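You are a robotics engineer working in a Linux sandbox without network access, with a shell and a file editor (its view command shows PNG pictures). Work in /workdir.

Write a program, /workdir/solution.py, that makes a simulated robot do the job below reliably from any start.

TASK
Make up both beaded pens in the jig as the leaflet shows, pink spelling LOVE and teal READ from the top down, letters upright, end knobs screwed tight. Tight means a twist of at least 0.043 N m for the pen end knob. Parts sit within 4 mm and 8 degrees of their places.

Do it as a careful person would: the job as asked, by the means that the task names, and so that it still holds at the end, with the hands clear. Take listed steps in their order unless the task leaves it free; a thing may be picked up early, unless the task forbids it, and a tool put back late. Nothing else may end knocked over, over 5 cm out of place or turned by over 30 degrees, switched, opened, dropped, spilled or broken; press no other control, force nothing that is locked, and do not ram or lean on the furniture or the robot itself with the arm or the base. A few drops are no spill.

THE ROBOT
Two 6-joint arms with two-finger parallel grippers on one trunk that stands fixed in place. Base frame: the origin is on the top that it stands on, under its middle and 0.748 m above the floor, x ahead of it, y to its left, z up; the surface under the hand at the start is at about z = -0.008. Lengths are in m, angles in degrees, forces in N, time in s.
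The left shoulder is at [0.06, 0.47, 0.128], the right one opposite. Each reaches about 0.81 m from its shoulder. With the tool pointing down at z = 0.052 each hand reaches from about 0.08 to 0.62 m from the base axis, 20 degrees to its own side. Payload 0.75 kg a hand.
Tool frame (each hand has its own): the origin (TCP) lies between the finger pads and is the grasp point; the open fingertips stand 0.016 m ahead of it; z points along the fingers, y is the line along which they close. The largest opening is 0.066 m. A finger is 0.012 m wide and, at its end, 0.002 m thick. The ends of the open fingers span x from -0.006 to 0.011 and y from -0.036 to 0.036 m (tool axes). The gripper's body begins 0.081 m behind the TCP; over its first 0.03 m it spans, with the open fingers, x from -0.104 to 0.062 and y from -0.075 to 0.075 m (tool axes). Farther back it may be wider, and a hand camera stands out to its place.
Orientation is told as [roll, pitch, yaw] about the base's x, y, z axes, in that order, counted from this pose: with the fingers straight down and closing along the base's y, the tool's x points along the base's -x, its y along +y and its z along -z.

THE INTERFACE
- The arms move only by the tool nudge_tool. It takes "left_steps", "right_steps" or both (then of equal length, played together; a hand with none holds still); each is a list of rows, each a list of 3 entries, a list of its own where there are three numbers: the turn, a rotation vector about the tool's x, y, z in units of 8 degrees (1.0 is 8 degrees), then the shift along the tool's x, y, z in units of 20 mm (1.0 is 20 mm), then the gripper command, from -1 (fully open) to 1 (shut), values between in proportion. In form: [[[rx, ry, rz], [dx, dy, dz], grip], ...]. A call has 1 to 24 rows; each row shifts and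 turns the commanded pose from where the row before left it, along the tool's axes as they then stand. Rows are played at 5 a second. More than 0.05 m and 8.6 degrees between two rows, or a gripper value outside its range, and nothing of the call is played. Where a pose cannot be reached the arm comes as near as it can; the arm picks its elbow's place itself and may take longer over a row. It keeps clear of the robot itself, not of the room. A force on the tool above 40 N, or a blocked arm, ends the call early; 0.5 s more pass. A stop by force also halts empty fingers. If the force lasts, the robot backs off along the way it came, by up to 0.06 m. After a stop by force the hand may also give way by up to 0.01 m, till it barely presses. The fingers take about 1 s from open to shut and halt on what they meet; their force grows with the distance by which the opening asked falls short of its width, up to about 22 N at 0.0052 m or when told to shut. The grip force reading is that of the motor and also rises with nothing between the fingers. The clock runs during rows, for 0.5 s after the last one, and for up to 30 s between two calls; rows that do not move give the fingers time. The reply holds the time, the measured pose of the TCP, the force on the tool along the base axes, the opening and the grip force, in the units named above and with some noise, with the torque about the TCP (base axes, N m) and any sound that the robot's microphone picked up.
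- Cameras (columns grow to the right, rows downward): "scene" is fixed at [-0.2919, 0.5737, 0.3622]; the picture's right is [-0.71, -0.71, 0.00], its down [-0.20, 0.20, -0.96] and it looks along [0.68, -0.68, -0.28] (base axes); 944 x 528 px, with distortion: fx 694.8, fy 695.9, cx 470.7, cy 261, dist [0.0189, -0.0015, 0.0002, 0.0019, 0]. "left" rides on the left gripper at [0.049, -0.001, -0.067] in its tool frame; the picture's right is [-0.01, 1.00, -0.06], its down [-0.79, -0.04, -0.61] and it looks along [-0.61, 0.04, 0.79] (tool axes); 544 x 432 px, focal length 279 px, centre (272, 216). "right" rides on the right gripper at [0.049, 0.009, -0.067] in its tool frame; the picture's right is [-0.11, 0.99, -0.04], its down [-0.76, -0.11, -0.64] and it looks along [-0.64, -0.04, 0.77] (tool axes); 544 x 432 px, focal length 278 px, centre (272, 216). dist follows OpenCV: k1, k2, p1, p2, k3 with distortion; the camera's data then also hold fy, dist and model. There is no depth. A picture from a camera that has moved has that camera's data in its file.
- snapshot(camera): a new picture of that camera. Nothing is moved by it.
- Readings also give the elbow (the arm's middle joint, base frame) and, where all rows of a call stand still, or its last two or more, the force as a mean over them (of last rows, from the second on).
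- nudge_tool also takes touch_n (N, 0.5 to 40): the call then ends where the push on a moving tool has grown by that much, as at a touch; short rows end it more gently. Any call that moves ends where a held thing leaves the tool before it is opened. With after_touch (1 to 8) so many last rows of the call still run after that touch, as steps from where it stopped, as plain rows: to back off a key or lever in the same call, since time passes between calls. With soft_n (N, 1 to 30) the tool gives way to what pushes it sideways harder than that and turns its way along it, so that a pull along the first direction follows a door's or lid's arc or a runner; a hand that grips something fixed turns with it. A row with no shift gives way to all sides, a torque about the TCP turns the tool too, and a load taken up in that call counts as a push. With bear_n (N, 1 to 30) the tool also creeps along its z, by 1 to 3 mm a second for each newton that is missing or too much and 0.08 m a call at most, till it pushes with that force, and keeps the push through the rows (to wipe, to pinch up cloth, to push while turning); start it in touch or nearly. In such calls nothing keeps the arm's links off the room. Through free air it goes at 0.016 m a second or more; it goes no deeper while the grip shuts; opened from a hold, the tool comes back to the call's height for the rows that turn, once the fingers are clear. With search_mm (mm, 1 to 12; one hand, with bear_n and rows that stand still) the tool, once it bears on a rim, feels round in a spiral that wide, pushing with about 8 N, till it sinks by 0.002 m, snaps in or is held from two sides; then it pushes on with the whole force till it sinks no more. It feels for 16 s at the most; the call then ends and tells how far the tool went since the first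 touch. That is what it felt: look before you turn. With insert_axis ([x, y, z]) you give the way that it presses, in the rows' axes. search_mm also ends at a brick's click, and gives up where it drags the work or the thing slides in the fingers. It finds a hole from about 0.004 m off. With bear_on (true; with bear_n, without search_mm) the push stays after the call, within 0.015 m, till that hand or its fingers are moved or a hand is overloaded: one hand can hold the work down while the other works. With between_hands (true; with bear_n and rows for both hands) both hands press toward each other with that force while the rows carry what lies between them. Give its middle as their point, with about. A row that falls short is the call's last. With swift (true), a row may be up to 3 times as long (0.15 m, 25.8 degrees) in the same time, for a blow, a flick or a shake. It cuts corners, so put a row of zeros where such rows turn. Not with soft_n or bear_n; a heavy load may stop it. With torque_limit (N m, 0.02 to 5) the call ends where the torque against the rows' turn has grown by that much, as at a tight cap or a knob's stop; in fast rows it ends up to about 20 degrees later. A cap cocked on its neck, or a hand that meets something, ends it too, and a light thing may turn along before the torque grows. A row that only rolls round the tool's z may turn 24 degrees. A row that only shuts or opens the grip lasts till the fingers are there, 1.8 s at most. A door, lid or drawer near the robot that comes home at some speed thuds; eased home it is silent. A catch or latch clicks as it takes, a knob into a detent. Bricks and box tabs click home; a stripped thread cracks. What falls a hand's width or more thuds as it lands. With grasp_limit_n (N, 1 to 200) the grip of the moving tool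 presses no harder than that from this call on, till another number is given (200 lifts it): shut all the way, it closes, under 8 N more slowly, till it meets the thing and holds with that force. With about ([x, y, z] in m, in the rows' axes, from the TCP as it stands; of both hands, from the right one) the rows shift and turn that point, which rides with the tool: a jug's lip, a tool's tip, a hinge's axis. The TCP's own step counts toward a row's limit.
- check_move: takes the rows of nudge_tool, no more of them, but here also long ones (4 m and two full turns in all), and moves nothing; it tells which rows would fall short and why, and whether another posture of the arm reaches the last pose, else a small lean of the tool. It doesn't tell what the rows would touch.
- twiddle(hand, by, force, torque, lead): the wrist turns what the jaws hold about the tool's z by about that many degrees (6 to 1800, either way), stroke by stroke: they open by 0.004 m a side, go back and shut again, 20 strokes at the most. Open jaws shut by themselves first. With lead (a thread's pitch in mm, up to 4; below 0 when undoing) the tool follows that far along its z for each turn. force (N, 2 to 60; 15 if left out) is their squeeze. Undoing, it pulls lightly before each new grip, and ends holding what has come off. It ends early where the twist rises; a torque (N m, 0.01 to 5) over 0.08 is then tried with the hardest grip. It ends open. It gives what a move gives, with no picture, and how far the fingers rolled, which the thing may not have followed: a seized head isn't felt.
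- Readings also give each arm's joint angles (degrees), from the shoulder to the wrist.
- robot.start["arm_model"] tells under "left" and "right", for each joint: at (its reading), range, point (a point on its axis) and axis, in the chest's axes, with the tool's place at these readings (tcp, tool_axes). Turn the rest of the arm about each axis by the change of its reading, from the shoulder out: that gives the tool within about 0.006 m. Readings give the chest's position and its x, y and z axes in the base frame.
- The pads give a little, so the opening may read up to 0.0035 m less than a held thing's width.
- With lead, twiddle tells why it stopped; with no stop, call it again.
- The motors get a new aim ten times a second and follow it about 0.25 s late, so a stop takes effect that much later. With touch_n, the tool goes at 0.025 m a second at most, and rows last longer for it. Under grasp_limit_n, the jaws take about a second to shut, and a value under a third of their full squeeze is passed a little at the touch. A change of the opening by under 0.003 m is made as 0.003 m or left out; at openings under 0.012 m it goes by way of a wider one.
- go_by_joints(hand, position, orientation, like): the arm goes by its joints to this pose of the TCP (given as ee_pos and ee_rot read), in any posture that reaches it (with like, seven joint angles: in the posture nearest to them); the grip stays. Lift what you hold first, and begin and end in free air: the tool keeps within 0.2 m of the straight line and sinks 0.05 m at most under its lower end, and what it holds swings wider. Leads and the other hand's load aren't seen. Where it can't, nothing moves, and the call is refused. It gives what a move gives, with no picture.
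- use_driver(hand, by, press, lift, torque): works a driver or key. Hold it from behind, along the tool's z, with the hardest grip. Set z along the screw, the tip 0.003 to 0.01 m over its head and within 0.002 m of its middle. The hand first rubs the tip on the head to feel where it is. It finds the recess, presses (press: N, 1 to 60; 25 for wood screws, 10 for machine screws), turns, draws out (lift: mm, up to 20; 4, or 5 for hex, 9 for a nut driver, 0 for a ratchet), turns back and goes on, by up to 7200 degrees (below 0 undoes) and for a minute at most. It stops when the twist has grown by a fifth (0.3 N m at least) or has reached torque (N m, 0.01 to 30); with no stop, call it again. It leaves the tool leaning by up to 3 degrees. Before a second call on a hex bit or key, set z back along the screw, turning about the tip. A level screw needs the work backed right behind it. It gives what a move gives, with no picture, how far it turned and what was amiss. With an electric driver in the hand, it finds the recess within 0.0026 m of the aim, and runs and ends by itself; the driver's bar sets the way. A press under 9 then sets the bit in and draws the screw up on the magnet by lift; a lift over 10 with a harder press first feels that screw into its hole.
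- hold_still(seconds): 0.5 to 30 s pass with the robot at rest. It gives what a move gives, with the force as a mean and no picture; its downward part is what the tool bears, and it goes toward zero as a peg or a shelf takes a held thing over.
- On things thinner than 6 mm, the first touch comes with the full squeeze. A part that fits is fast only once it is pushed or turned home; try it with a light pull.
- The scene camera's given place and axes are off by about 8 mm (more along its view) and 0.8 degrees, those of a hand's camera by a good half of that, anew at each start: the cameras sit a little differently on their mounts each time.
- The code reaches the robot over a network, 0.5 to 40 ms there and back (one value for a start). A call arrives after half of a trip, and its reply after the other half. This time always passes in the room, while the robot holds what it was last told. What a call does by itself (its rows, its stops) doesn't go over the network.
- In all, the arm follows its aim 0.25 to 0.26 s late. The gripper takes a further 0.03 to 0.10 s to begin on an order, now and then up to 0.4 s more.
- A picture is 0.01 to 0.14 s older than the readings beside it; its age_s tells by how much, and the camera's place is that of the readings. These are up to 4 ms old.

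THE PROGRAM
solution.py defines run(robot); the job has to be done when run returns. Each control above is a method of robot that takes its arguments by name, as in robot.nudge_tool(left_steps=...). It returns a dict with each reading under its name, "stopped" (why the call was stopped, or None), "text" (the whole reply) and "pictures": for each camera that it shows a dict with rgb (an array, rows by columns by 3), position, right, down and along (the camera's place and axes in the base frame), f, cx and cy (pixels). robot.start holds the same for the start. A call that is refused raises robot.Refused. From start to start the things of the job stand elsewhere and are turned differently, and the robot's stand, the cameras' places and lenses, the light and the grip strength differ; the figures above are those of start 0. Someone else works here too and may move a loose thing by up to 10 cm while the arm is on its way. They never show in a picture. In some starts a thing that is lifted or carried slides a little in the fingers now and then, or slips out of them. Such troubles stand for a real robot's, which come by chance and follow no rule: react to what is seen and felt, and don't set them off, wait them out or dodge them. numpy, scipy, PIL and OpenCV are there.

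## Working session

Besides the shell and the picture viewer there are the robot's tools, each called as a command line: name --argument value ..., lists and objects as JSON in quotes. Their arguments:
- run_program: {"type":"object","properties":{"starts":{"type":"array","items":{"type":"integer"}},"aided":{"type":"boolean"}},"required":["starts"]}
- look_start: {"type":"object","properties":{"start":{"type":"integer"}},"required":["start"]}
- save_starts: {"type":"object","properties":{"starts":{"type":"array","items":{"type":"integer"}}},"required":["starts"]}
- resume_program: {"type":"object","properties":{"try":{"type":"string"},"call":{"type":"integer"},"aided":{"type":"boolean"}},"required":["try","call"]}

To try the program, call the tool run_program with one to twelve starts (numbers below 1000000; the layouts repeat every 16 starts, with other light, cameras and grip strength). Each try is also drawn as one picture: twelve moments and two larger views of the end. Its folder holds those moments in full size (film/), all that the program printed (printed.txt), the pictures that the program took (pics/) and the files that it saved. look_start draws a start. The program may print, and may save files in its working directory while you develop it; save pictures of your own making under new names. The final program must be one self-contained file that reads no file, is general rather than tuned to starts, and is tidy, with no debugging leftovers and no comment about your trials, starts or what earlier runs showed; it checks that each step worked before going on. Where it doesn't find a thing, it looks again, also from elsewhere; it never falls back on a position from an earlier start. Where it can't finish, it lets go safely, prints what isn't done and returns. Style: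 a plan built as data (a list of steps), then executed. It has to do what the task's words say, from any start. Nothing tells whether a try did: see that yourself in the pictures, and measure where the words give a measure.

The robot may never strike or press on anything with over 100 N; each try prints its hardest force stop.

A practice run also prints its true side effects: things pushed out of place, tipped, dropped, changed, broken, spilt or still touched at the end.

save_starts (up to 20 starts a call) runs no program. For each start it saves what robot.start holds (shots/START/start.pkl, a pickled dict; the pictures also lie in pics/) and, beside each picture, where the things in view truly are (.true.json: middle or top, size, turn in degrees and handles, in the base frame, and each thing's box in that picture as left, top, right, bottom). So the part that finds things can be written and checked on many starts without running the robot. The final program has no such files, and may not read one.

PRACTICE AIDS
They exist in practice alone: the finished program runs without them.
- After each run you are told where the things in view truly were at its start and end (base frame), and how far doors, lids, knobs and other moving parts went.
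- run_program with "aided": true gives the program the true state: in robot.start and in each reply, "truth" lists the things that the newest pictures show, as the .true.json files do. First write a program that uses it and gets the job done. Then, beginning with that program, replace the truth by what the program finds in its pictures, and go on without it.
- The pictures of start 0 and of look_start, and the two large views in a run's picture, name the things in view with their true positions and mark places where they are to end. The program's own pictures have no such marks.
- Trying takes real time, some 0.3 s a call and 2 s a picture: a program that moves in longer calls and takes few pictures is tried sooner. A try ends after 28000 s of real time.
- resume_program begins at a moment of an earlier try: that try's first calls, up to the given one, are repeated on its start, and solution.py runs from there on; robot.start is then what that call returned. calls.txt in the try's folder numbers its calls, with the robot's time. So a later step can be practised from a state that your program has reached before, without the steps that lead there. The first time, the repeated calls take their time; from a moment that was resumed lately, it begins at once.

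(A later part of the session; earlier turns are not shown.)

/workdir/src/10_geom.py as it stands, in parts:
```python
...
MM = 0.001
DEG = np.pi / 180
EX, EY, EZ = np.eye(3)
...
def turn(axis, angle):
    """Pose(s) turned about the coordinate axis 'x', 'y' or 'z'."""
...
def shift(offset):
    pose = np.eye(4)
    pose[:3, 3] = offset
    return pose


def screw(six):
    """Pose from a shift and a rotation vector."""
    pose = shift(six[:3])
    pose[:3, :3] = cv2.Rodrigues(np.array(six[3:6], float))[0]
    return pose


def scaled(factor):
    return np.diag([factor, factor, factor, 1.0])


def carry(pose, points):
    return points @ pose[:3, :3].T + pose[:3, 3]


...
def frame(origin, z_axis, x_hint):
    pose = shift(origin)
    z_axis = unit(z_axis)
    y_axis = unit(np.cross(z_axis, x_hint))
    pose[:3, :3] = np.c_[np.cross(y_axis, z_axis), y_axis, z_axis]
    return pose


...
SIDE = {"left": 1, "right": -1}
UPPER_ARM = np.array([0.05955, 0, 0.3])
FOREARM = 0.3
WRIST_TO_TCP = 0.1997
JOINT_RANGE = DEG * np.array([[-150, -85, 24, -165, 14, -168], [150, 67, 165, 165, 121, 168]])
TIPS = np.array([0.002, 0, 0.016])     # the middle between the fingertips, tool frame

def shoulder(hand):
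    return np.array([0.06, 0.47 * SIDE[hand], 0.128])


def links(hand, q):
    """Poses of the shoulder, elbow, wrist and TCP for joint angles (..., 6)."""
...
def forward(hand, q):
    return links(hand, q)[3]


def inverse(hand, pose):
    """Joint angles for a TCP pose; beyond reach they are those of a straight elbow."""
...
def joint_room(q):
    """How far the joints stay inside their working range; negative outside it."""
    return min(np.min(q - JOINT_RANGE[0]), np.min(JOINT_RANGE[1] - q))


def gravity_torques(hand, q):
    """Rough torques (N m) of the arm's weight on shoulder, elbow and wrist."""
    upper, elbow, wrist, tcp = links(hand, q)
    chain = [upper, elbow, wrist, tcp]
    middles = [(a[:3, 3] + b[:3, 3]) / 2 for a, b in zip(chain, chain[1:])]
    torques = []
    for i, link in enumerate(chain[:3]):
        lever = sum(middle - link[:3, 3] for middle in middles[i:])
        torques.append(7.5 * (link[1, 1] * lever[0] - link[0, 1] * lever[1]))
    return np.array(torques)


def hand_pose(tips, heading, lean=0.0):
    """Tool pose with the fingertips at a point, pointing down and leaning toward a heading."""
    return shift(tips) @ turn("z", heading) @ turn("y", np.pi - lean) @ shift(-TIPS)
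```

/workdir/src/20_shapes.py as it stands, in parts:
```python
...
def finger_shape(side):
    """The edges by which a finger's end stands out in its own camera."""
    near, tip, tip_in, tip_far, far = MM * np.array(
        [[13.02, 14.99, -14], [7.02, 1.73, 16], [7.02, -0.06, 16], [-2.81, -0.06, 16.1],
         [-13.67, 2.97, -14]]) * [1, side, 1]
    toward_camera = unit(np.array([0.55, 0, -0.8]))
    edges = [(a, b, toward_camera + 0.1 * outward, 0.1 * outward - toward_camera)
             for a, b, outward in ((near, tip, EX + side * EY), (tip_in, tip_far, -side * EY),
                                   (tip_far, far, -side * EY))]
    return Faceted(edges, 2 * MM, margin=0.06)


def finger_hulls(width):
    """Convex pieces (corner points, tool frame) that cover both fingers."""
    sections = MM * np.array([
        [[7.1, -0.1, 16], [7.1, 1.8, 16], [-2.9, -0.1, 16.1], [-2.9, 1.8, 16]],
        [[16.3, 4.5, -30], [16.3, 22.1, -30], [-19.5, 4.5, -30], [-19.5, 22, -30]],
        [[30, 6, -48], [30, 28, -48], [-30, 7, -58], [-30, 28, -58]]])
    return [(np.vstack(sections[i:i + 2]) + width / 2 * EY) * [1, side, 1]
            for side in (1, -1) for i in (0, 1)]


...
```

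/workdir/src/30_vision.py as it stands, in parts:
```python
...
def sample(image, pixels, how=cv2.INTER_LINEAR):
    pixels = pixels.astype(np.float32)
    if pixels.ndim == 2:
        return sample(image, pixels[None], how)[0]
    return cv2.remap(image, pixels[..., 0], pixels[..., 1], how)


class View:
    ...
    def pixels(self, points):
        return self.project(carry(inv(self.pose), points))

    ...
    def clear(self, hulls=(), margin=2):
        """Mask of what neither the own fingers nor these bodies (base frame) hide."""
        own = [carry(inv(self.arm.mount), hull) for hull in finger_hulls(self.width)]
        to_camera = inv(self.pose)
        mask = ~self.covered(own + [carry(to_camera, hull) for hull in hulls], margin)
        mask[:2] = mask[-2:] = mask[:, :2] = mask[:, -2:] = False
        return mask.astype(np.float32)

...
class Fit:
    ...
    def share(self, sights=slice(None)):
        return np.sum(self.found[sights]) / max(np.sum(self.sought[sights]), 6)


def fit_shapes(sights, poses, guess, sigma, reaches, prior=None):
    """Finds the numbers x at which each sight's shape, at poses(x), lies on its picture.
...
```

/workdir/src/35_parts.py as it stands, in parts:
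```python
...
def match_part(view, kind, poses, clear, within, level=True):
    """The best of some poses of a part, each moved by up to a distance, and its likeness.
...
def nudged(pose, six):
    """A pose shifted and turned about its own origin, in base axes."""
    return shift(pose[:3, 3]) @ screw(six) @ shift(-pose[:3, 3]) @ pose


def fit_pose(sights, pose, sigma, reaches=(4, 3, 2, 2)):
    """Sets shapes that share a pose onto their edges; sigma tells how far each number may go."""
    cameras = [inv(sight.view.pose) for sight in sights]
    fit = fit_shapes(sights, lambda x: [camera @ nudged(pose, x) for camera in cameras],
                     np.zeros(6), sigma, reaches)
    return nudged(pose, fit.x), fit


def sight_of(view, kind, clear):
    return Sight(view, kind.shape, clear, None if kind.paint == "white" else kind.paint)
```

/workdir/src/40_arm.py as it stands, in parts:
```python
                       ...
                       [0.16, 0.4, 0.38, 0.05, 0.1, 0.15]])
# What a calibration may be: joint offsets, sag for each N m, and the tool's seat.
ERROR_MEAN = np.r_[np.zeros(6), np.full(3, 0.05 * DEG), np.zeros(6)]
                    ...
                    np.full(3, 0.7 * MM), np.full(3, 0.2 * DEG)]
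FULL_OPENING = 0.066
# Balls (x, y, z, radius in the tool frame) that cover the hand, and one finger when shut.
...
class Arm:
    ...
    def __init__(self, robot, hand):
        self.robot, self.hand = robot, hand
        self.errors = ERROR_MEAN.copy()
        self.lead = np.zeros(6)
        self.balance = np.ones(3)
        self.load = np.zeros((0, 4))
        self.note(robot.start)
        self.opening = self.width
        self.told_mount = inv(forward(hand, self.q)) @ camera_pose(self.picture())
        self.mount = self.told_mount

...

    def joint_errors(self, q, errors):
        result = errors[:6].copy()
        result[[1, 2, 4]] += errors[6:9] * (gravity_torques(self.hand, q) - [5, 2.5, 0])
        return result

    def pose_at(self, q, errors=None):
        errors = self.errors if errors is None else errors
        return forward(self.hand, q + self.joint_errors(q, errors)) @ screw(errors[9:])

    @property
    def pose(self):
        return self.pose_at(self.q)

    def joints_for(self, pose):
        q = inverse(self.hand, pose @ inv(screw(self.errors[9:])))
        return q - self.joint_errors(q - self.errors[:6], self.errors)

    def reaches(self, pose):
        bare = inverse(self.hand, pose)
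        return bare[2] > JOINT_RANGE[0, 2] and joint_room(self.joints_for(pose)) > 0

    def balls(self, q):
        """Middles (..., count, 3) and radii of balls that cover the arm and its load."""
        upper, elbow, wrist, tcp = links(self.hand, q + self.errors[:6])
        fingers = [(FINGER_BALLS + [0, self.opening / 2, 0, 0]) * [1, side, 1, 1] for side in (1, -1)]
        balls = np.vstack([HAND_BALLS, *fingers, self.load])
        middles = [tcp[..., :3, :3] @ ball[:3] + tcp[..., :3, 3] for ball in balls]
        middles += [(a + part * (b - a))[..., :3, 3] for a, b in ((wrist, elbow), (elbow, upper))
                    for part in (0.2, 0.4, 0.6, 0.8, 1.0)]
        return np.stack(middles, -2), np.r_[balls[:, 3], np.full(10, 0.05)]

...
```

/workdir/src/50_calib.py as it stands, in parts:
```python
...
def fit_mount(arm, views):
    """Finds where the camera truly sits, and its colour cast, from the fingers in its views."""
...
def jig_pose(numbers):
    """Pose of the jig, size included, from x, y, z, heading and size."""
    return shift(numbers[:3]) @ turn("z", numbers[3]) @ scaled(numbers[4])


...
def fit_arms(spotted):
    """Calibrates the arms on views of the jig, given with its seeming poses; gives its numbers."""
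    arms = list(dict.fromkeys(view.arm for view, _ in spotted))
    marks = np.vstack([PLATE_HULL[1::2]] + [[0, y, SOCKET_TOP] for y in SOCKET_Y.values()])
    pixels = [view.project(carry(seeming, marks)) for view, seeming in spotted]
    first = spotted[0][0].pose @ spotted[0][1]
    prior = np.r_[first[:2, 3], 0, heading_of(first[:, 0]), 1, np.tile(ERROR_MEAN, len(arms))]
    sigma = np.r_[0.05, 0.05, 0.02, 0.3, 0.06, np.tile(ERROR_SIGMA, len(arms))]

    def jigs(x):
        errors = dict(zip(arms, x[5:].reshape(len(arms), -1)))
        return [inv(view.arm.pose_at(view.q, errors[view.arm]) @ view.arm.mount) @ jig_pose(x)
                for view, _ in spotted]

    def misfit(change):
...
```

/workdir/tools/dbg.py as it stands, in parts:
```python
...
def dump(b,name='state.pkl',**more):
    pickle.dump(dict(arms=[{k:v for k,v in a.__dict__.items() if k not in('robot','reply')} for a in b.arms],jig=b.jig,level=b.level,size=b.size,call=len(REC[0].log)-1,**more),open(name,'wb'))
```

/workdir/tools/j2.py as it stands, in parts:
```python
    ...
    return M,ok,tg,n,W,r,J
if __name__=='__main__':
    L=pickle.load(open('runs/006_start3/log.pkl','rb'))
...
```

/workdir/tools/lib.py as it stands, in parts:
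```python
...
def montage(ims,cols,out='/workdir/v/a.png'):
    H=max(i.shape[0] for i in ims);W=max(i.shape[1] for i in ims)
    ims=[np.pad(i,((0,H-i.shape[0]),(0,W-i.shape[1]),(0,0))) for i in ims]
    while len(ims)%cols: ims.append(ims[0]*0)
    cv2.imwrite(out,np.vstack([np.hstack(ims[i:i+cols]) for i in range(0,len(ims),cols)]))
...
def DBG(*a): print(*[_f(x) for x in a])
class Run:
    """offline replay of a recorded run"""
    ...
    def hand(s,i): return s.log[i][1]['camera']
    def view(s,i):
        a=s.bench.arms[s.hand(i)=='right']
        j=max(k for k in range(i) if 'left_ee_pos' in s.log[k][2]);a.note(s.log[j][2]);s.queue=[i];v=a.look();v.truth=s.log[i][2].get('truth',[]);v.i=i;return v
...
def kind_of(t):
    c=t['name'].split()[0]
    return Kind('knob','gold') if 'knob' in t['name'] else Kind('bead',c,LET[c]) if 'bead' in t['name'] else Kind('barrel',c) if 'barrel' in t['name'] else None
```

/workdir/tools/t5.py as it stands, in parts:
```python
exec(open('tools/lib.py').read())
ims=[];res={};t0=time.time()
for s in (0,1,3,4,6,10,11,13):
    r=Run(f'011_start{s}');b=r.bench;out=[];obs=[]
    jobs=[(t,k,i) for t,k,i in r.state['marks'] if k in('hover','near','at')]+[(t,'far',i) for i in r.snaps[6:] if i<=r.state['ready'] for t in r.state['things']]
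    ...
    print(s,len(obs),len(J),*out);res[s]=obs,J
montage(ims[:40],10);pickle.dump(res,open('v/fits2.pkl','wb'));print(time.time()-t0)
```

View /workdir/v/a.png

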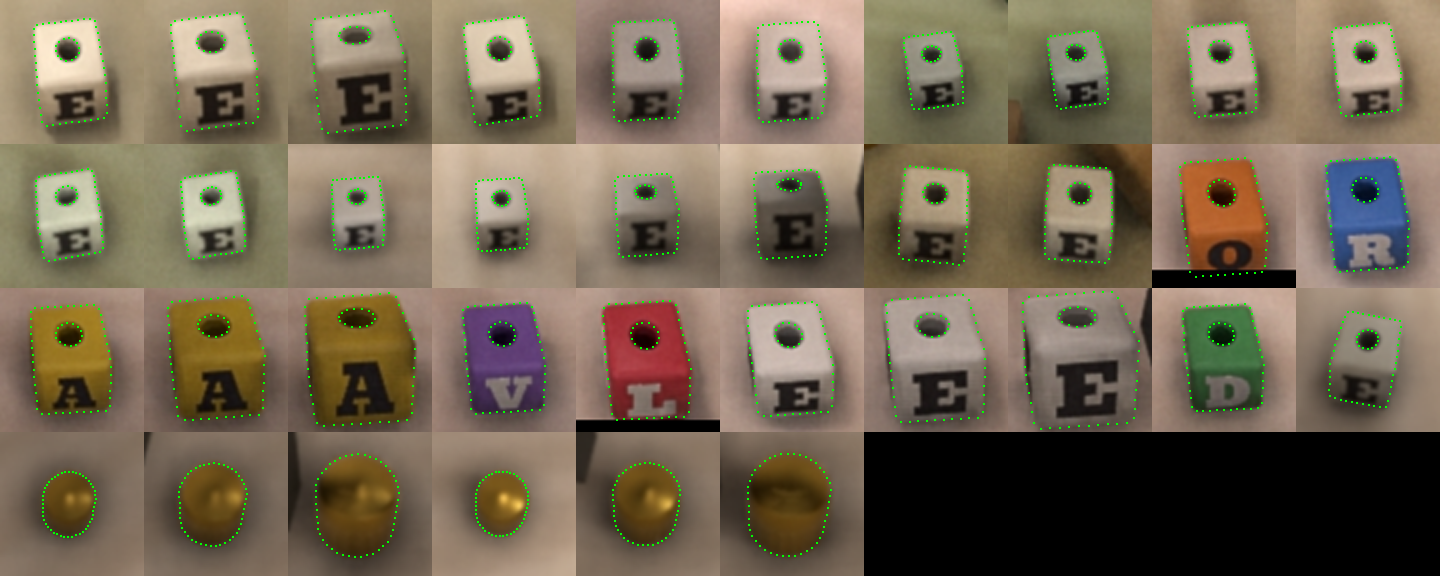

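```bash
cd /workdir && cat > tools/t8.py <<'E'
exec(open('tools/lib.py').read())
res=pickle.load(open('v/fits2.pkl','rb'))
G={'off':[.02]*3+[.06]*3,'sag':[.002,.003,.006],'seat':[.003]*3+[.01]*3,'base':[.003]*3,'tilt':[.01]*2,'len':[.003]*2,'f':[.02],'pp':[3,3],'k1':[.03],'gain':[.02]*6,'back':[.005]*6,'gsign':[.005]*2,'sag4':[.006],'skew':[.005]*4}
IDX={};n=0
for g,v in G.items(): IDX[g]=slice(n,n+len(v));n+=len(v)
SIG=np.hstack(list(G.values()))
def data(s,h):
    r=Run(f'011_start{s}');obs=[o for o in res[s][0] if r.hand(o[0])==h and 'bead' in o[2]['name']];ids=sorted({o[0] for o in obs});V={i:r.view(i) for i in ids}
    a=V[ids[0]].arm;Q=np.array([V[i].q for i in ids]);D=[]
    for i in ids:
        j=max(k for k in range(i) if h+'_steps' in r.log[k][1]);rows=[x for x in r.log[j][1][h+'_steps'] if any(x[0])or any(x[1])]
        M=forward(h,V[i].q)
        for t,sx,_ in rows[-1:]: M=M@inv(screw(np.r_[np.array(sx)*.02,np.array(t)*8*DEG]))
        D.append(np.sign(V[i].q-inverse(h,M)))
    T=np.array([gravity_torques(h,q) for q in Q]);L=links(h,Q)
    T4=7.5*np.einsum('ij,ij->i',np.cross((L[3]-L[2])[:,:3,3]/2,-EZ),L[1][:,:3,2])*-SIDE[h]
    return dict(h=h,a=a,Q=Q,D=np.array(D),T=T,T4=T4,vi=np.array([ids.index(o[0]) for o in obs]),P=np.array([o[2]['centre'] for o in obs]),px=np.array([o[3][:2,3]/o[3][2,3] for o in obs]),d=np.array([o[3][2,3] for o in obs]))
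def model(p,d):
    g=lambda k:p[IDX[k]];h=d['h'];q=d['Q']+g('off')+g('gain')*(d['Q']-d['Q'].mean(0))+g('back')*d['D']
    q[:,[1,2,4]]+=g('sag')*(d['T']-[5,2.5,0]);q[:,3]+=g('sag4')*d['T4']+g('gsign')[0]*np.tanh(d['T4']/.05);q[:,4]+=g('gsign')[1]*np.tanh(d['T'][:,2]/.05)
    s=-SIDE[h];q=q.T;k=g('skew')
    M=shift(shoulder(h)+g('base'))@screw(np.r_[0,0,0,g('tilt'),0])@turn('z',s*q[0])@turn('x',k[0])@turn('y',q[1])@shift(UPPER_ARM+g('len')[0]*EZ)@turn('x',k[1])@turn('z',k[2])@turn('y',q[2])@shift((FOREARM+g('len')[1])*EZ)@turn('z',s*q[3])@turn('y',q[4])@turn('x',k[3])@turn('z',s*q[5])@shift(WRIST_TO_TCP*EZ)@screw(g('seat'))@d['a'].mount
    C=inv(M)[d['vi']];X=np.einsum('nij,nj->ni',C[:,:3,:3],d['P'])+C[:,:3,3];u=X[:,:2]/X[:,2:]
    u=u*(1+g('f')+g('k1')*(u**2).sum(1,keepdims=True))+g('pp')/279
    return ((u-d['px'])*d['d'][:,None]/MM).ravel()
def fit(d,groups):
    I=np.hstack([np.arange(n)[IDX[g]] for g in groups])
    def full(x): p=np.zeros(n);p[I]=x*SIG[I];return p
    x=least_squares(lambda x:np.r_[model(full(x),d)/.5,x],np.zeros(len(I)),loss='soft_l1',f_scale=2).x
    return full(x),np.mean(abs(model(full(x),d)))*1.25
if __name__=='__main__':
  DD=[(s,data(s,h)) for s in res for h in SIDE if (s,h)!=(1,'left')]
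  B=['off','sag','seat']
  for extra in [[]]+[[g] for g in G if g not in B]+[[g for g in G if g not in B]]:
    F=[fit(d,B+extra) for s,d in DD];print(extra[:2],np.round(np.mean([f[1] for f in F]),3),' '.join('%.2f'%f[1] for f in F))
    if not extra:
        for (s,d),f in zip(DD,F): DBG(s,d['h'],np.round(f[0][:9]/DEG,2),np.round(f[0][9:12]/MM,1),np.round(f[0][12:15]/DEG,2),'was',np.round(d['a'].errors[:9]/DEG,2))
E
time python tools/t8.py
```

```text
[] 0.55 0.35 0.64 0.84 0.79 0.54 0.40 0.36 0.68 0.45 0.27 0.71 0.42 0.41 0.62 0.77
0 left [0.65 -0.16 0.3 -1. -1.22 -0.16 -0.02 0.04 -0.31] [1. -0.6 -1.4] [0.12 0.25 0.] was [0.75 -0.25 0.25 -1.02 -1.37 -0.49 -0.03 0.05 -0.05]
0 right [0.59 0.42 -0.57 -2.44 0.68 0.67 -0.01 0.13 0.17] [1.3 0.2 1.] [0.11 -0.32 0.02] was [0.5 0.39 -0.19 -2.42 0.66 0.89 -0.01 -0.03 0.07]
1 right [0.42 0.45 -0.56 -1.76 0.92 -0.6 -0.05 -0.02 0.01] [2. 0.3 2.3] [0.14 -0.59 -0.02] was [0.11 -0.07 0.47 -1.84 0.42 -0.28 0.02 0.09 -0.11]
3 left [0.62 -0.95 1.09 0.03 -2.31 -0.19 0.07 -0.03 -0.22] [2.3 -0.3 -0.4] [-0.03 -0.16 0.01] was [0.33 -0.26 0.1 -0.03 -2.14 -0.67 -0.01 -0.07 0.07]
3 right [1.45 -0.08 0.19 -2.96 -1.11 2.04 0. 0.03 -0.15] [1.6 0.5 0.7] [-0.02 -0.23 0.05] was [0.9 -0.01 0.1 -3.04 -1.19 1.93 -0.01 0.01 -0.04]
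4 left [1.42 0.83 -0.57 -3.32 -0.81 -1.01 -0.03 -0.06 -0.01] [2.1 0.1 -0.7] [0.13 -0.18 0.03] was [1.42 0.64 -0.46 -3.37 -1.12 -1.17 -0.02 0.02 0.15]
4 right [0.34 -0.19 0.32 -0.6 -0.7 -2.55 -0. -0.06 0.07] [1.5 -0.1 -0.3] [-0.09 0.02 -0.07] was [0.17 -0.34 0.37 -0.6 -0.72 -2.64 0. -0.06 0.11]
6 left [0.91 -0.18 0.39 -1.19 -2.2 1.82 0.02 0.17 -0.34] [1.4 -0.3 -1.1] [0.02 0.07 -0.05] was [0.94 -0.14 0.2 -1.28 -2.18 1.38 0. 0.05 -0.]
6 right [-0.13 0.36 -0.47 -0.15 0.76 -2.86 -0.01 0.1 0.1] [1.5 -0.2 0.] [-0.11 -0. -0.07] was [-0.38 0.21 -0.18 -0.07 0.74 -2.73 -0.01 -0.04 0.06]
10 left [-0.26 -0.09 -0. 0.6 0.22 0.41 0.01 0.01 -0.05] [1.4 -0.2 -0.6] [0.05 -0.06 -0.01] was [-0.45 -0.28 0.17 0.59 0.13 0.43 0.02 0.13 -0.37]
10 right [0.44 -0.08 0.45 -0.32 -1.39 -0.97 0.01 -0.02 -0.2] [1.5 0.4 -2.2] [0.03 -0.12 -0.03] was [0.36 -0.11 0.21 -0.32 -1.48 -1.32 0.03 0.08 0.]
11 left [-0.67 0.21 -0.34 1.03 1.12 -3.81 -0.04 -0.08 0.28] [1. 0.1 0.1] [-0.1 -0.16 0.09] was [-0.67 -0. -0.02 1.09 1.14 -3.65 -0.01 -0.06 -0.02]
11 right [0.47 0.12 0.36 -1.1 -0.9 3.91 -0.02 -0.12 -0.09] [1.4 0.3 -1.1] [0.04 -0.14 0.09] was [0.67 -0.02 0.46 -1.14 -1.04 3.85 -0.03 -0.11 0.]
13 left [-2.07 -1.12 1.11 5.64 -0.06 1.65 0.09 -0.18 -0.07] [1. -0.7 -0.3] [-0.22 0.15 -0.04] was [-2.78 -0.15 -0.39 5.64 0.29 0.34 -0.02 0.06 0.15]
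13 right [-1.11 -0.38 0.85 3.67 -1.38 -2.56 0.1 -0.16 -0.08] [0.8 0.2 -1.8] [0.01 -0.01 -0.07] was [-1.89 -0.37 0.43 3.68 -1.47 -2.83 0.01 -0.19 0.24]
['base'] 0.329 0.30 0.32 0.31 0.35 0.28 0.30 0.34 0.29 0.32 0.27 0.37 0.25 0.36 0.44 0.43
['tilt'] 0.472 0.30 0.41 0.57 0.66 0.49 0.39 0.31 0.67 0.35 0.26 0.66 0.38 0.40 0.57 0.66
['len'] 0.49 0.34 0.56 0.71 0.65 0.51 0.38 0.36 0.65 0.44 0.26 0.65 0.35 0.40 0.52 0.57
['f'] 0.542 0.35 0.64 0.84 0.79 0.53 0.38 0.36 0.68 0.45 0.27 0.71 0.41 0.39 0.59 0.74
['pp'] 0.543 0.35 0.62 0.84 0.79 0.50 0.39 0.36 0.68 0.45 0.26 0.70 0.42 0.40 0.61 0.77
['k1'] 0.546 0.35 0.62 0.83 0.79 0.53 0.40 0.36 0.69 0.45 0.27 0.69 0.41 0.41 0.61 0.77
['gain'] 0.458 0.33 0.44 0.60 0.59 0.50 0.38 0.35 0.65 0.40 0.26 0.61 0.34 0.41 0.54 0.49
['back'] 0.514 0.34 0.63 0.78 0.72 0.51 0.39 0.36 0.66 0.43 0.26 0.66 0.40 0.39 0.50 0.67
['gsign'] 0.539 0.35 0.63 0.77 0.79 0.53 0.39 0.36 0.65 0.43 0.27 0.70 0.41 0.41 0.61 0.76
['sag4'] 0.538 0.35 0.62 0.74 0.79 0.53 0.39 0.36 0.67 0.44 0.27 0.69 0.41 0.41 0.62 0.76
['skew'] 0.507 0.34 0.62 0.79 0.73 0.47 0.30 0.35 0.59 0.44 0.26 0.62 0.40 0.37 0.60 0.72
['base', 'tilt'] 0.245 0.21 0.23 0.27 0.26 0.21 0.22 0.27 0.22 0.23 0.21 0.30 0.20 0.30 0.26 0.30
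real	0m12.986s
user	0m14.124s
sys	0m0.640s
```

```bash
cd /workdir && cat > tools/t9.py <<'E'
__name__='x'
exec(open('tools/t8.py').read().replace("exec(open('tools/lib.py').read())","__name__='__main__';exec(open('tools/lib.py').read());__name__='x'"))
DD=[(s,data(s,h)) for s in res for h in SIDE if (s,h)!=(1,'left')]
B=['off','sag','seat','base']
for extra in [[g] for g in G if g not in B]:
    F=[fit(d,B+extra) for s,d in DD];X=np.array([f[0][IDX[extra[0]]] for f in F]);print(extra,np.round(np.mean([f[1] for f in F]),3),np.round(X.mean(0)*1e3,1),np.round(X.std(0)*1e3,1))
F=[fit(d,B+['back','tilt','sag4']) for s,d in DD]
for (s,d),f in zip(DD,F): p=f[0];DBG(s,d['h'],round(f[1],2),np.round(p[:9]/DEG,2),np.round(p[9:12]/MM,1),np.round(p[12:15]/DEG,2),np.round(p[IDX['base']]/MM,1),np.round(p[IDX['tilt']]/DEG,2),np.round(p[IDX['back']]/DEG,2))
E
python tools/t9.py
```

```text
['tilt'] 0.303 [-0.2 -1.1] [3.1 4.4]
['len'] 0.324 [0.  0.1] [0.6 0.7]
['f'] 0.325 [-2.] [3.1]
['pp'] 0.325 [-25.2 297.9] [289.8 606.2]
['k1'] 0.326 [1.2] [1.7]
['gain'] 0.318 [ 0.2  0.9  0.5 -0.4  0.4  0. ] [1.8 4.6 1.4 1.6 0.8 0.3]
['back'] 0.314 [ 0.   0.1  0.1 -0.1 -0.1  0.1] [0.2 0.7 0.6 0.2 0.2 0.5]
['gsign'] 0.326 [-0.1 -0.2] [0.3 0.4]
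['sag4'] 0.327 [0.4] [1.9]
['skew'] 0.308 [ 0.  -0.2 -0.9 -0.3] [1.7 1.  1.8 1.6]
0 left 0.22 [0.27 -0.21 0.33 -1.04 -1.37 -0.57 -0.03 0.02 -0.02] [0.9 -0.1 0.] [0.15 0.28 0.02] [-3.1 -0.7 1.7] [-0.12 0.44] [-0. 0. -0. 0. 0.01 0.04]
0 right 0.29 [0.86 0.67 -0.12 -2.42 0.66 0.91 0.01 -0.06 0.] [0.9 -0.1 -0.2] [0.05 -0.15 0.02] [2.9 1. 0.8] [0.01 -0.27] [-0.01 -0.03 -0.01 -0.01 -0.01 0.01]
1 right 0.3 [0.74 0.11 0.41 -1.82 0.42 -0.3 -0.01 0.03 -0.08] [1.2 -0.4 -0.4] [-0.12 -0.15 -0.01] [3.8 0.9 0.8] [-0.13 -0.13] [-0.01 -0.01 0. 0. -0. -0.01]
3 left 0.31 [0. -0.49 0.07 -0.06 -2.07 -0.68 0.01 0.03 -0.05] [1.8 -0.1 -0.5] [-0.04 -0.1 0.02] [-7. 0. 0.9] [0.16 0.38] [-0.01 0.02 0. 0. 0. -0.]
3 right 0.24 [1.07 -0.16 -0.04 -3.04 -0.98 1.89 0. -0.04 0.1] [1.3 0.2 0.3] [-0.06 -0.14 0.05] [-3.8 2. -1.] [-0.23 -0.] [0. -0.01 -0.02 -0.01 -0.01 -0.01]
4 left 0.24 [1.05 0.67 -0.5 -3.34 -0.93 -1.15 -0.02 0.01 0.01] [1.5 0.2 -0.2] [0.14 -0.02 0.03] [-5.2 -2.4 -0.9] [0.2 -0.42] [0.01 0.01 0. -0.01 -0.01 -0.02]
4 right 0.3 [0.24 -0.42 0.3 -0.65 -0.65 -2.59 0.01 -0.07 -0.01] [1.4 -0.2 -0.9] [-0.11 0.03 -0.07] [-0.2 0.5 -0.4] [-0.04 0.34] [-0. -0. 0.01 -0.02 0. 0.03]
6 left 0.27 [0.32 0.18 0.26 -1.32 -2.21 1.43 -0. -0.07 0.] [1. 0.1 -0.1] [-0. 0.08 -0.04] [-6.6 -1.4 -0.2] [-0.19 -0.14] [-0.02 0.02 0. -0. 0.01 0.01]
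6 right 0.26 [0.02 0.17 -0.14 -0.07 0.74 -2.74 0.01 0.03 -0.07] [1.4 0.1 -0.4] [-0.06 0.04 -0.07] [1.7 0.2 -1.] [-0.07 -0.24] [0.01 -0.03 -0.01 0.02 -0. -0.]
10 left 0.25 [-0.23 0.2 0.01 0.62 0.23 0.47 0.01 -0. -0.05] [1.3 -0.2 -0.7] [0.07 -0.04 -0.01] [0.4 0.2 -0.9] [-0.31 -0.2] [0. -0.01 -0. -0. 0. -0.03]
10 right 0.34 [0.07 -0.04 0.24 -0.34 -1.41 -1.28 0.01 -0.06 0.11] [1.5 0.3 -0.4] [0.06 -0.21 -0.04] [-3.9 0.8 0.5] [-0.1 -0.17] [0.01 -0. 0. 0. -0.01 0.01]
11 left 0.24 [-0.35 -0.03 -0.11 1.13 1.19 -3.59 -0.01 -0.04 -0.16] [1.2 -0.3 -1.1] [-0.17 -0.22 0.09] [4. -0. 0.] [0.14 0.08] [0.01 0.01 0.01 -0. -0.01 0.02]
11 right 0.32 [0.3 0.31 0.37 -1.13 -1.05 3.83 -0.01 -0.04 0.03] [1.3 0. -0.] [-0.01 -0.14 0.09] [-2.2 1.1 1.7] [-0.01 -0.25] [0.02 -0.04 -0.02 -0.01 -0. 0.03]
13 left 0.37 [-1.91 -0.56 0.11 5.65 0.01 1.74 -0.01 -0.02 0.11] [0.9 -0.6 1.9] [-0.16 0.2 -0.05] [-0.8 4.8 1.] [0.14 -0.05] [-0.01 0.12 0.12 -0.03 -0.03 0.02]
13 right 0.36 [-1.14 0.16 0.06 3.74 -1.38 -2.6 0.01 -0.05 0.08] [1.4 0.6 0.6] [0.04 -0.16 -0.07] [-3.9 -3.8 0.3] [0.09 -0.34] [0.02 0.03 0.01 -0.03 -0. -0.01]
```

```bash
cd /workdir && python - <<'E'
s=open('src/10_geom.py').read()
a=s.index('def gravity_torques');b=s.index('def hand_pose')
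s=s[:a]+s[b:]
s=s.replace("TIPS = np.array([0.002, 0, 0.016]) ","TIPS = np.array([0.003, 0, 0.016]) ")
open('src/10_geom.py','w').write(s)
s=open('src/20_shapes.py').read()
s=s.replace('''[[13.02, 14.99, -14], [7.02, 1.73, 16], [7.02, -0.06, 16], [-2.81, -0.06, 16.1],
         [-13.67, 2.97, -14]]''','''[[14.3, 14.99, -14], [8.3, 1.73, 16], [8.3, -0.06, 16], [-1.53, -0.06, 16.1],
         [-12.39, 2.97, -14]]''')
s=s.replace('''        [[7.1, -0.1, 16], [7.1, 1.8, 16], [-2.9, -0.1, 16.1], [-2.9, 1.8, 16]],
        [[16.3, 4.5, -30], [16.3, 22.1, -30], [-19.5, 4.5, -30], [-19.5, 22, -30]],
        [[30, 6, -48], [30, 28, -48], [-30, 7, -58], [-30, 28, -58]]])''','''        [[8.4, -0.1, 16], [8.4, 1.8, 16], [-1.6, -0.1, 16.1], [-1.6, 1.8, 16]],
        [[17.6, 4.5, -30], [17.6, 22.1, -30], [-18.2, 4.5, -30], [-18.2, 22, -30]],
        [[31, 6, -48], [31, 28, -48], [-29, 7, -58], [-29, 28, -58]]])''')
open('src/20_shapes.py','w').write(s)
s=open('src/40_arm.py').read()
a=s.index('# What a calibration may be');b=s.index('FULL_OPENING =')
s=s[:a]+'''# How large the errors of an arm may be: of its joints, its foot's place and its camera's seat.
ERROR_SIGMA = np.r_[DEG * np.array([0.9, 0.5, 0.4, 3, 2, 3]),
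                    MM * np.array([4, 4, 1.5]), DEG * np.array([0.25, 0.25, 0.1]),
                    MM * np.array([0.4, 0.4, 0.8]), DEG * np.array([0.15, 0.2, 0.1])]
'''+s[b:]
s=s.replace("ERROR_MEAN.copy()","np.zeros(len(ERROR_SIGMA))")
a=s.index('    def joint_errors');b=s.index('    def balls')
s=s[:a]+'''    def pose_at(self, q, errors=None):
        offsets, foot, seat = np.split(self.errors if errors is None else errors, 3)
        return self.footing(foot) @ forward(self.hand, q + offsets) @ screw(seat)

    def footing(self, error):
        return shift(shoulder(self.hand)) @ screw(error) @ shift(-shoulder(self.hand))

    @property
    def pose(self):
        return self.pose_at(self.q)

    def joints_for(self, pose):
        offsets, foot, seat = np.split(self.errors, 3)
        return inverse(self.hand, inv(self.footing(foot)) @ pose @ inv(screw(seat))) - offsets

    def reaches(self, pose):
        return joint_room(self.joints_for(pose)) > 0

'''+s[b:]
s=s.replace("return np.stack(middles, -2), np.r_","return carry(self.footing(self.errors[6:12]), np.stack(middles, -2)), np.r_")
open('src/40_arm.py','w').write(s)
s=open('src/50_calib.py').read()
s=s.replace("np.tile(ERROR_MEAN, len(arms))]","np.tile(0 * ERROR_SIGMA, len(arms))]")
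open('src/50_calib.py','w').write(s)
E
cat > tools/recal.py <<'E'
exec(open('tools/lib.py').read())
res=pickle.load(open('v/fits2.pkl','rb'))
for s in res:
    r=Run(f'011_start{s}');b=r.bench
    for a in b.arms: a.errors=np.zeros(18)
    fit_mount(b.arms[0],[r.view(i) for i in r.snaps[2:4]]);fit_mount(b.arms[1],[r.view(i) for i in r.snaps[4:6]])
    f=fit_arms([(r.view(i),J) for i,J in res[s][1]])
    b.jig,b.level,b.size=jig_pose(f.x),f.x[2],f.x[4]
    r.state.update(arms=[{k:v for k,v in a.__dict__.items() if k not in('robot','reply')} for a in b.arms],jig=b.jig,level=b.level,size=b.size);pickle.dump(r.state,open(r.dir+'/state.pkl','wb'))
    P=[];T=[];K=[]
    for i,k,t,M in res[s][0]:
        if k!='far': P.append((r.view(i).pose@M)[:3,3]);T.append(t['centre']);K.append(t['name'][0]+k[0])
    P=np.array(P);T=np.array(T);c=(P-P.mean(0))@[1,1j,0];d=(T-T.mean(0))@[1,1j,0];w=np.vdot(c,d);e=c*w/abs(w)-d
    DBG(s,f.share(),f.x[:5],'xy',np.round(abs(e)/MM,1),'z',' '.join(k+'%.1f'%z for k,z in zip(K,(P[:,2]-b.level)/b.size/MM)))
E
python tools/recal.py
```

```text
0 0.833 [0.351 -0.041 -0.007 0.018 0.966] xy [0.5 0.7 0.7 1.1 0.5 1.4 1.8 0.7 0.6 0.5 0.2 0.6 1.1 0.7 0.7 0.8] z gh7.0 oh6.6 wh6.6 wn5.6 wa6.0 yh4.6 wh4.0 bh6.5 bn6.6 ba6.0 ph7.4 ph7.2 rh5.5 rn6.3 ra6.5 ph6.3
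1 0.787 [0.34 -0.352 -0.002 0.051 1.03] xy [0.5 0.3 0.5 0.3 2.2 0.4 0.6 0.6 0.5 0.2] z wh5.9 yh5.9 rh6.0 oh6.7 wh3.8 bh6.7 bn6.9 ba6.6 gh7.4 ph7.4
3 0.816 [0.349 0.006 -0.005 0.099 0.999] xy [0.4 0.3 0.8 0.3 0.5 2. 2.1 0.6 0.2 0.4 0.4 0.8 0.5 0.3 0.7 0.2 0.3 0.4] z yh7.1 oh6.4 gh7.5 gn6.7 ga7.0 wh4.5 wh4.9 rh7.3 rn7.0 ra7.0 ph7.8 bh7.0 ph6.9 pn7.0 pa7.2 ph6.9 pn7.3 pa7.3
4 0.791 [0.358 -0.129 -0.004 -0.107 0.959] xy [0.1 0.6 0.4 0.3 1.1 0.1 0.3 0.6] z gh6.1 ph7.0 oh6.8 wh5.3 wh3.5 bh4.8 rh6.3 yh4.1
6 0.808 [0.346 0.014 0.001 0.016 1.061] xy [0.4 1.7 0.6 0.8 0.6 0.2 0.2 1.2 0.5 0.8 0.5] z yh5.8 rh4.8 wh7.3 gh6.2 wh6.7 ph6.8 bh6.5 oh6.9 ph6.9 pn7.9 pa7.5
10 0.785 [0.37 -0.198 -0.007 0.103 0.949] xy [0.4 0.7 0.3 0.2 0.6 2. 1.8 0.6 0.7 0.9 0.4 0.4 0.4 0.3] z yh5.7 gh5.9 rh6.2 rn6.8 oh5.5 wh3.9 wh4.4 wn7.2 wa6.9 ph6.6 bh7.1 ph6.9 pn6.4 pa6.4
11 0.798 [0.343 0.012 -0.006 0.046 0.927] xy [0.8 0.3 1.3 0.8 0.5 0.7 0.3 0.5 1. 0.9 0.6 0.5 0.4] z bh7.2 rh6.1 ph8.1 oh6.0 wh7.3 gh5.9 gn6.7 ga7.2 wh8.1 yh5.7 ph5.5 pn8.5 pa7.5
13 0.753 [0.353 -0.021 -0.006 -0.02 1.008] xy [2. 0.7 0.7 1.3 0.9 0.3 0.6 1. 1. 1.5 0.2 1.2 0.9 1.2 1.5 1.7 1.8 1.8] z oh8.0 bh7.9 yh7.2 yn7.7 ya7.4 ph7.4 rh6.7 wh5.8 wn7.6 wa8.1 gh7.8 wh6.0 ph7.0 pn8.1 pa8.4 ph8.6 pn8.3 pa8.2
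```

```bash
cd /workdir && cat > tools/t10.py <<'E'
exec(open('tools/lib.py').read())
ims=[];acc=[]
for s in (0,3,4,6,11,13):
    r=Run(f'011_start{s}');b=r.bench
    rest=[t for t in r.state['things'] if 'rest' in t['name']][0]
    hv=[i for t,k,i in r.state['marks'] if 'barrel' in t['name']]
    V=[r.view(i) for i in r.snaps[6:] if i<=r.state['ready'] or i in hv]
    for t,k,i in r.state['marks']:
        if 'barrel' not in t['name']: continue
        K=kind_of(t);d=turn('z',rest['yaw']*DEG)[:3,0];P=frame(np.array(t['centre'])-d*.03,d,np.cross(EZ,d))@scaled(b.size)
        v=r.view(i);sc,P=match_part(v,K,[P],v.clear(),.012)
        W=[w for w in V if w.arm is v.arm and sample(w.clear(),w.pixels(P[None,:3,3]))[0]>.9 and norm(w.pose[:3,3]-P[:3,3])<.36]
        Q,f=fit_pose([sight_of(w,K,w.clear()) for w in W],P,[.005]*3+[.05]*3,(6,4,3,2,2))
        S=[sight_of(w,K,w.clear()) for w in W];C=[inv(w.pose) for w in W]
        f=fit_shapes(S,lambda x:[c@nudged(Q,x[:6])@np.diag([1+x[6],1+x[6],1+x[7],1]) for c in C],np.zeros(8),[.005]*3+[.05]*5,(3,2,2,2));Q=nudged(Q,f.x[:6])
        DBG(s,K.paint,sc,len(W),f.share(),'h',(Q[2,3]-b.level)/b.size/MM,'r',6.9*(1+f.x[6]),'l',32.5*(1+f.x[7]),'off',(np.array(t['centre'])-Q[:3,3])@d/MM,'roll',Q[2,0]/DEG)
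        if K.paint=='pink':
            U,Z=np.meshgrid(np.arange(-60,115,.125),np.arange(-12,12,.125));im=sample(v.rgb,v.pixels(carry(Q,np.dstack([Z,0*Z,U])*MM)),cv2.INTER_CUBIC)[...,::-1]*1.4
            im=np.clip(im,0,255).astype(np.uint8).copy()
            for x in range(-60,115,5): im[:12 if x%10==0 else 6,(x+60)*8]=(0,255,0);x%10 or cv2.putText(im,str(x),((x+60)*8+2,22),0,.4,(0,255,0))
            ims.append(im)
montage(ims[:4],1)
E
python tools/t10.py
```

```text
0 teal 0.963 4 0.82 h 15.458 r 6.96 l 33.708 off 25.346 roll 0.082
0 pink 0.897 4 0.838 h 14.915 r 7.068 l 32.824 off 27.232 roll 2.11
3 teal 0.687 5 0.783 h 17.248 r 6.983 l 33.036 off 27.838 roll -0.06
3 pink 0.714 5 0.791 h 18.141 r 6.948 l 32.885 off 27.898 roll 0.528
4 teal 0.812 4 0.843 h 15.391 r 7.076 l 32.286 off 26.379 roll -1.718
4 pink 0.818 4 0.852 h 15.304 r 6.995 l 32.838 off 26.078 roll -4.151
6 pink 0.909 3 0.862 h 15.798 r 6.962 l 32.705 off 26.192 roll -3.03
6 teal 0.936 6 0.778 h 16.325 r 6.923 l 33.003 off 26.761 roll -1.002
11 pink 0.963 5 0.74 h 18.708 r 7.043 l 32.427 off 27.516 roll -0.325
11 teal 0.958 6 0.799 h 18.681 r 6.905 l 32.915 off 26.253 roll 1.522
13 pink 0.868 4 0.865 h 17.178 r 7.062 l 32.958 off 28.573 roll -0.824
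13 teal 0.798 5 0.822 h 16.649 r 6.998 l 32.691 off 28.343 roll -9.989
```

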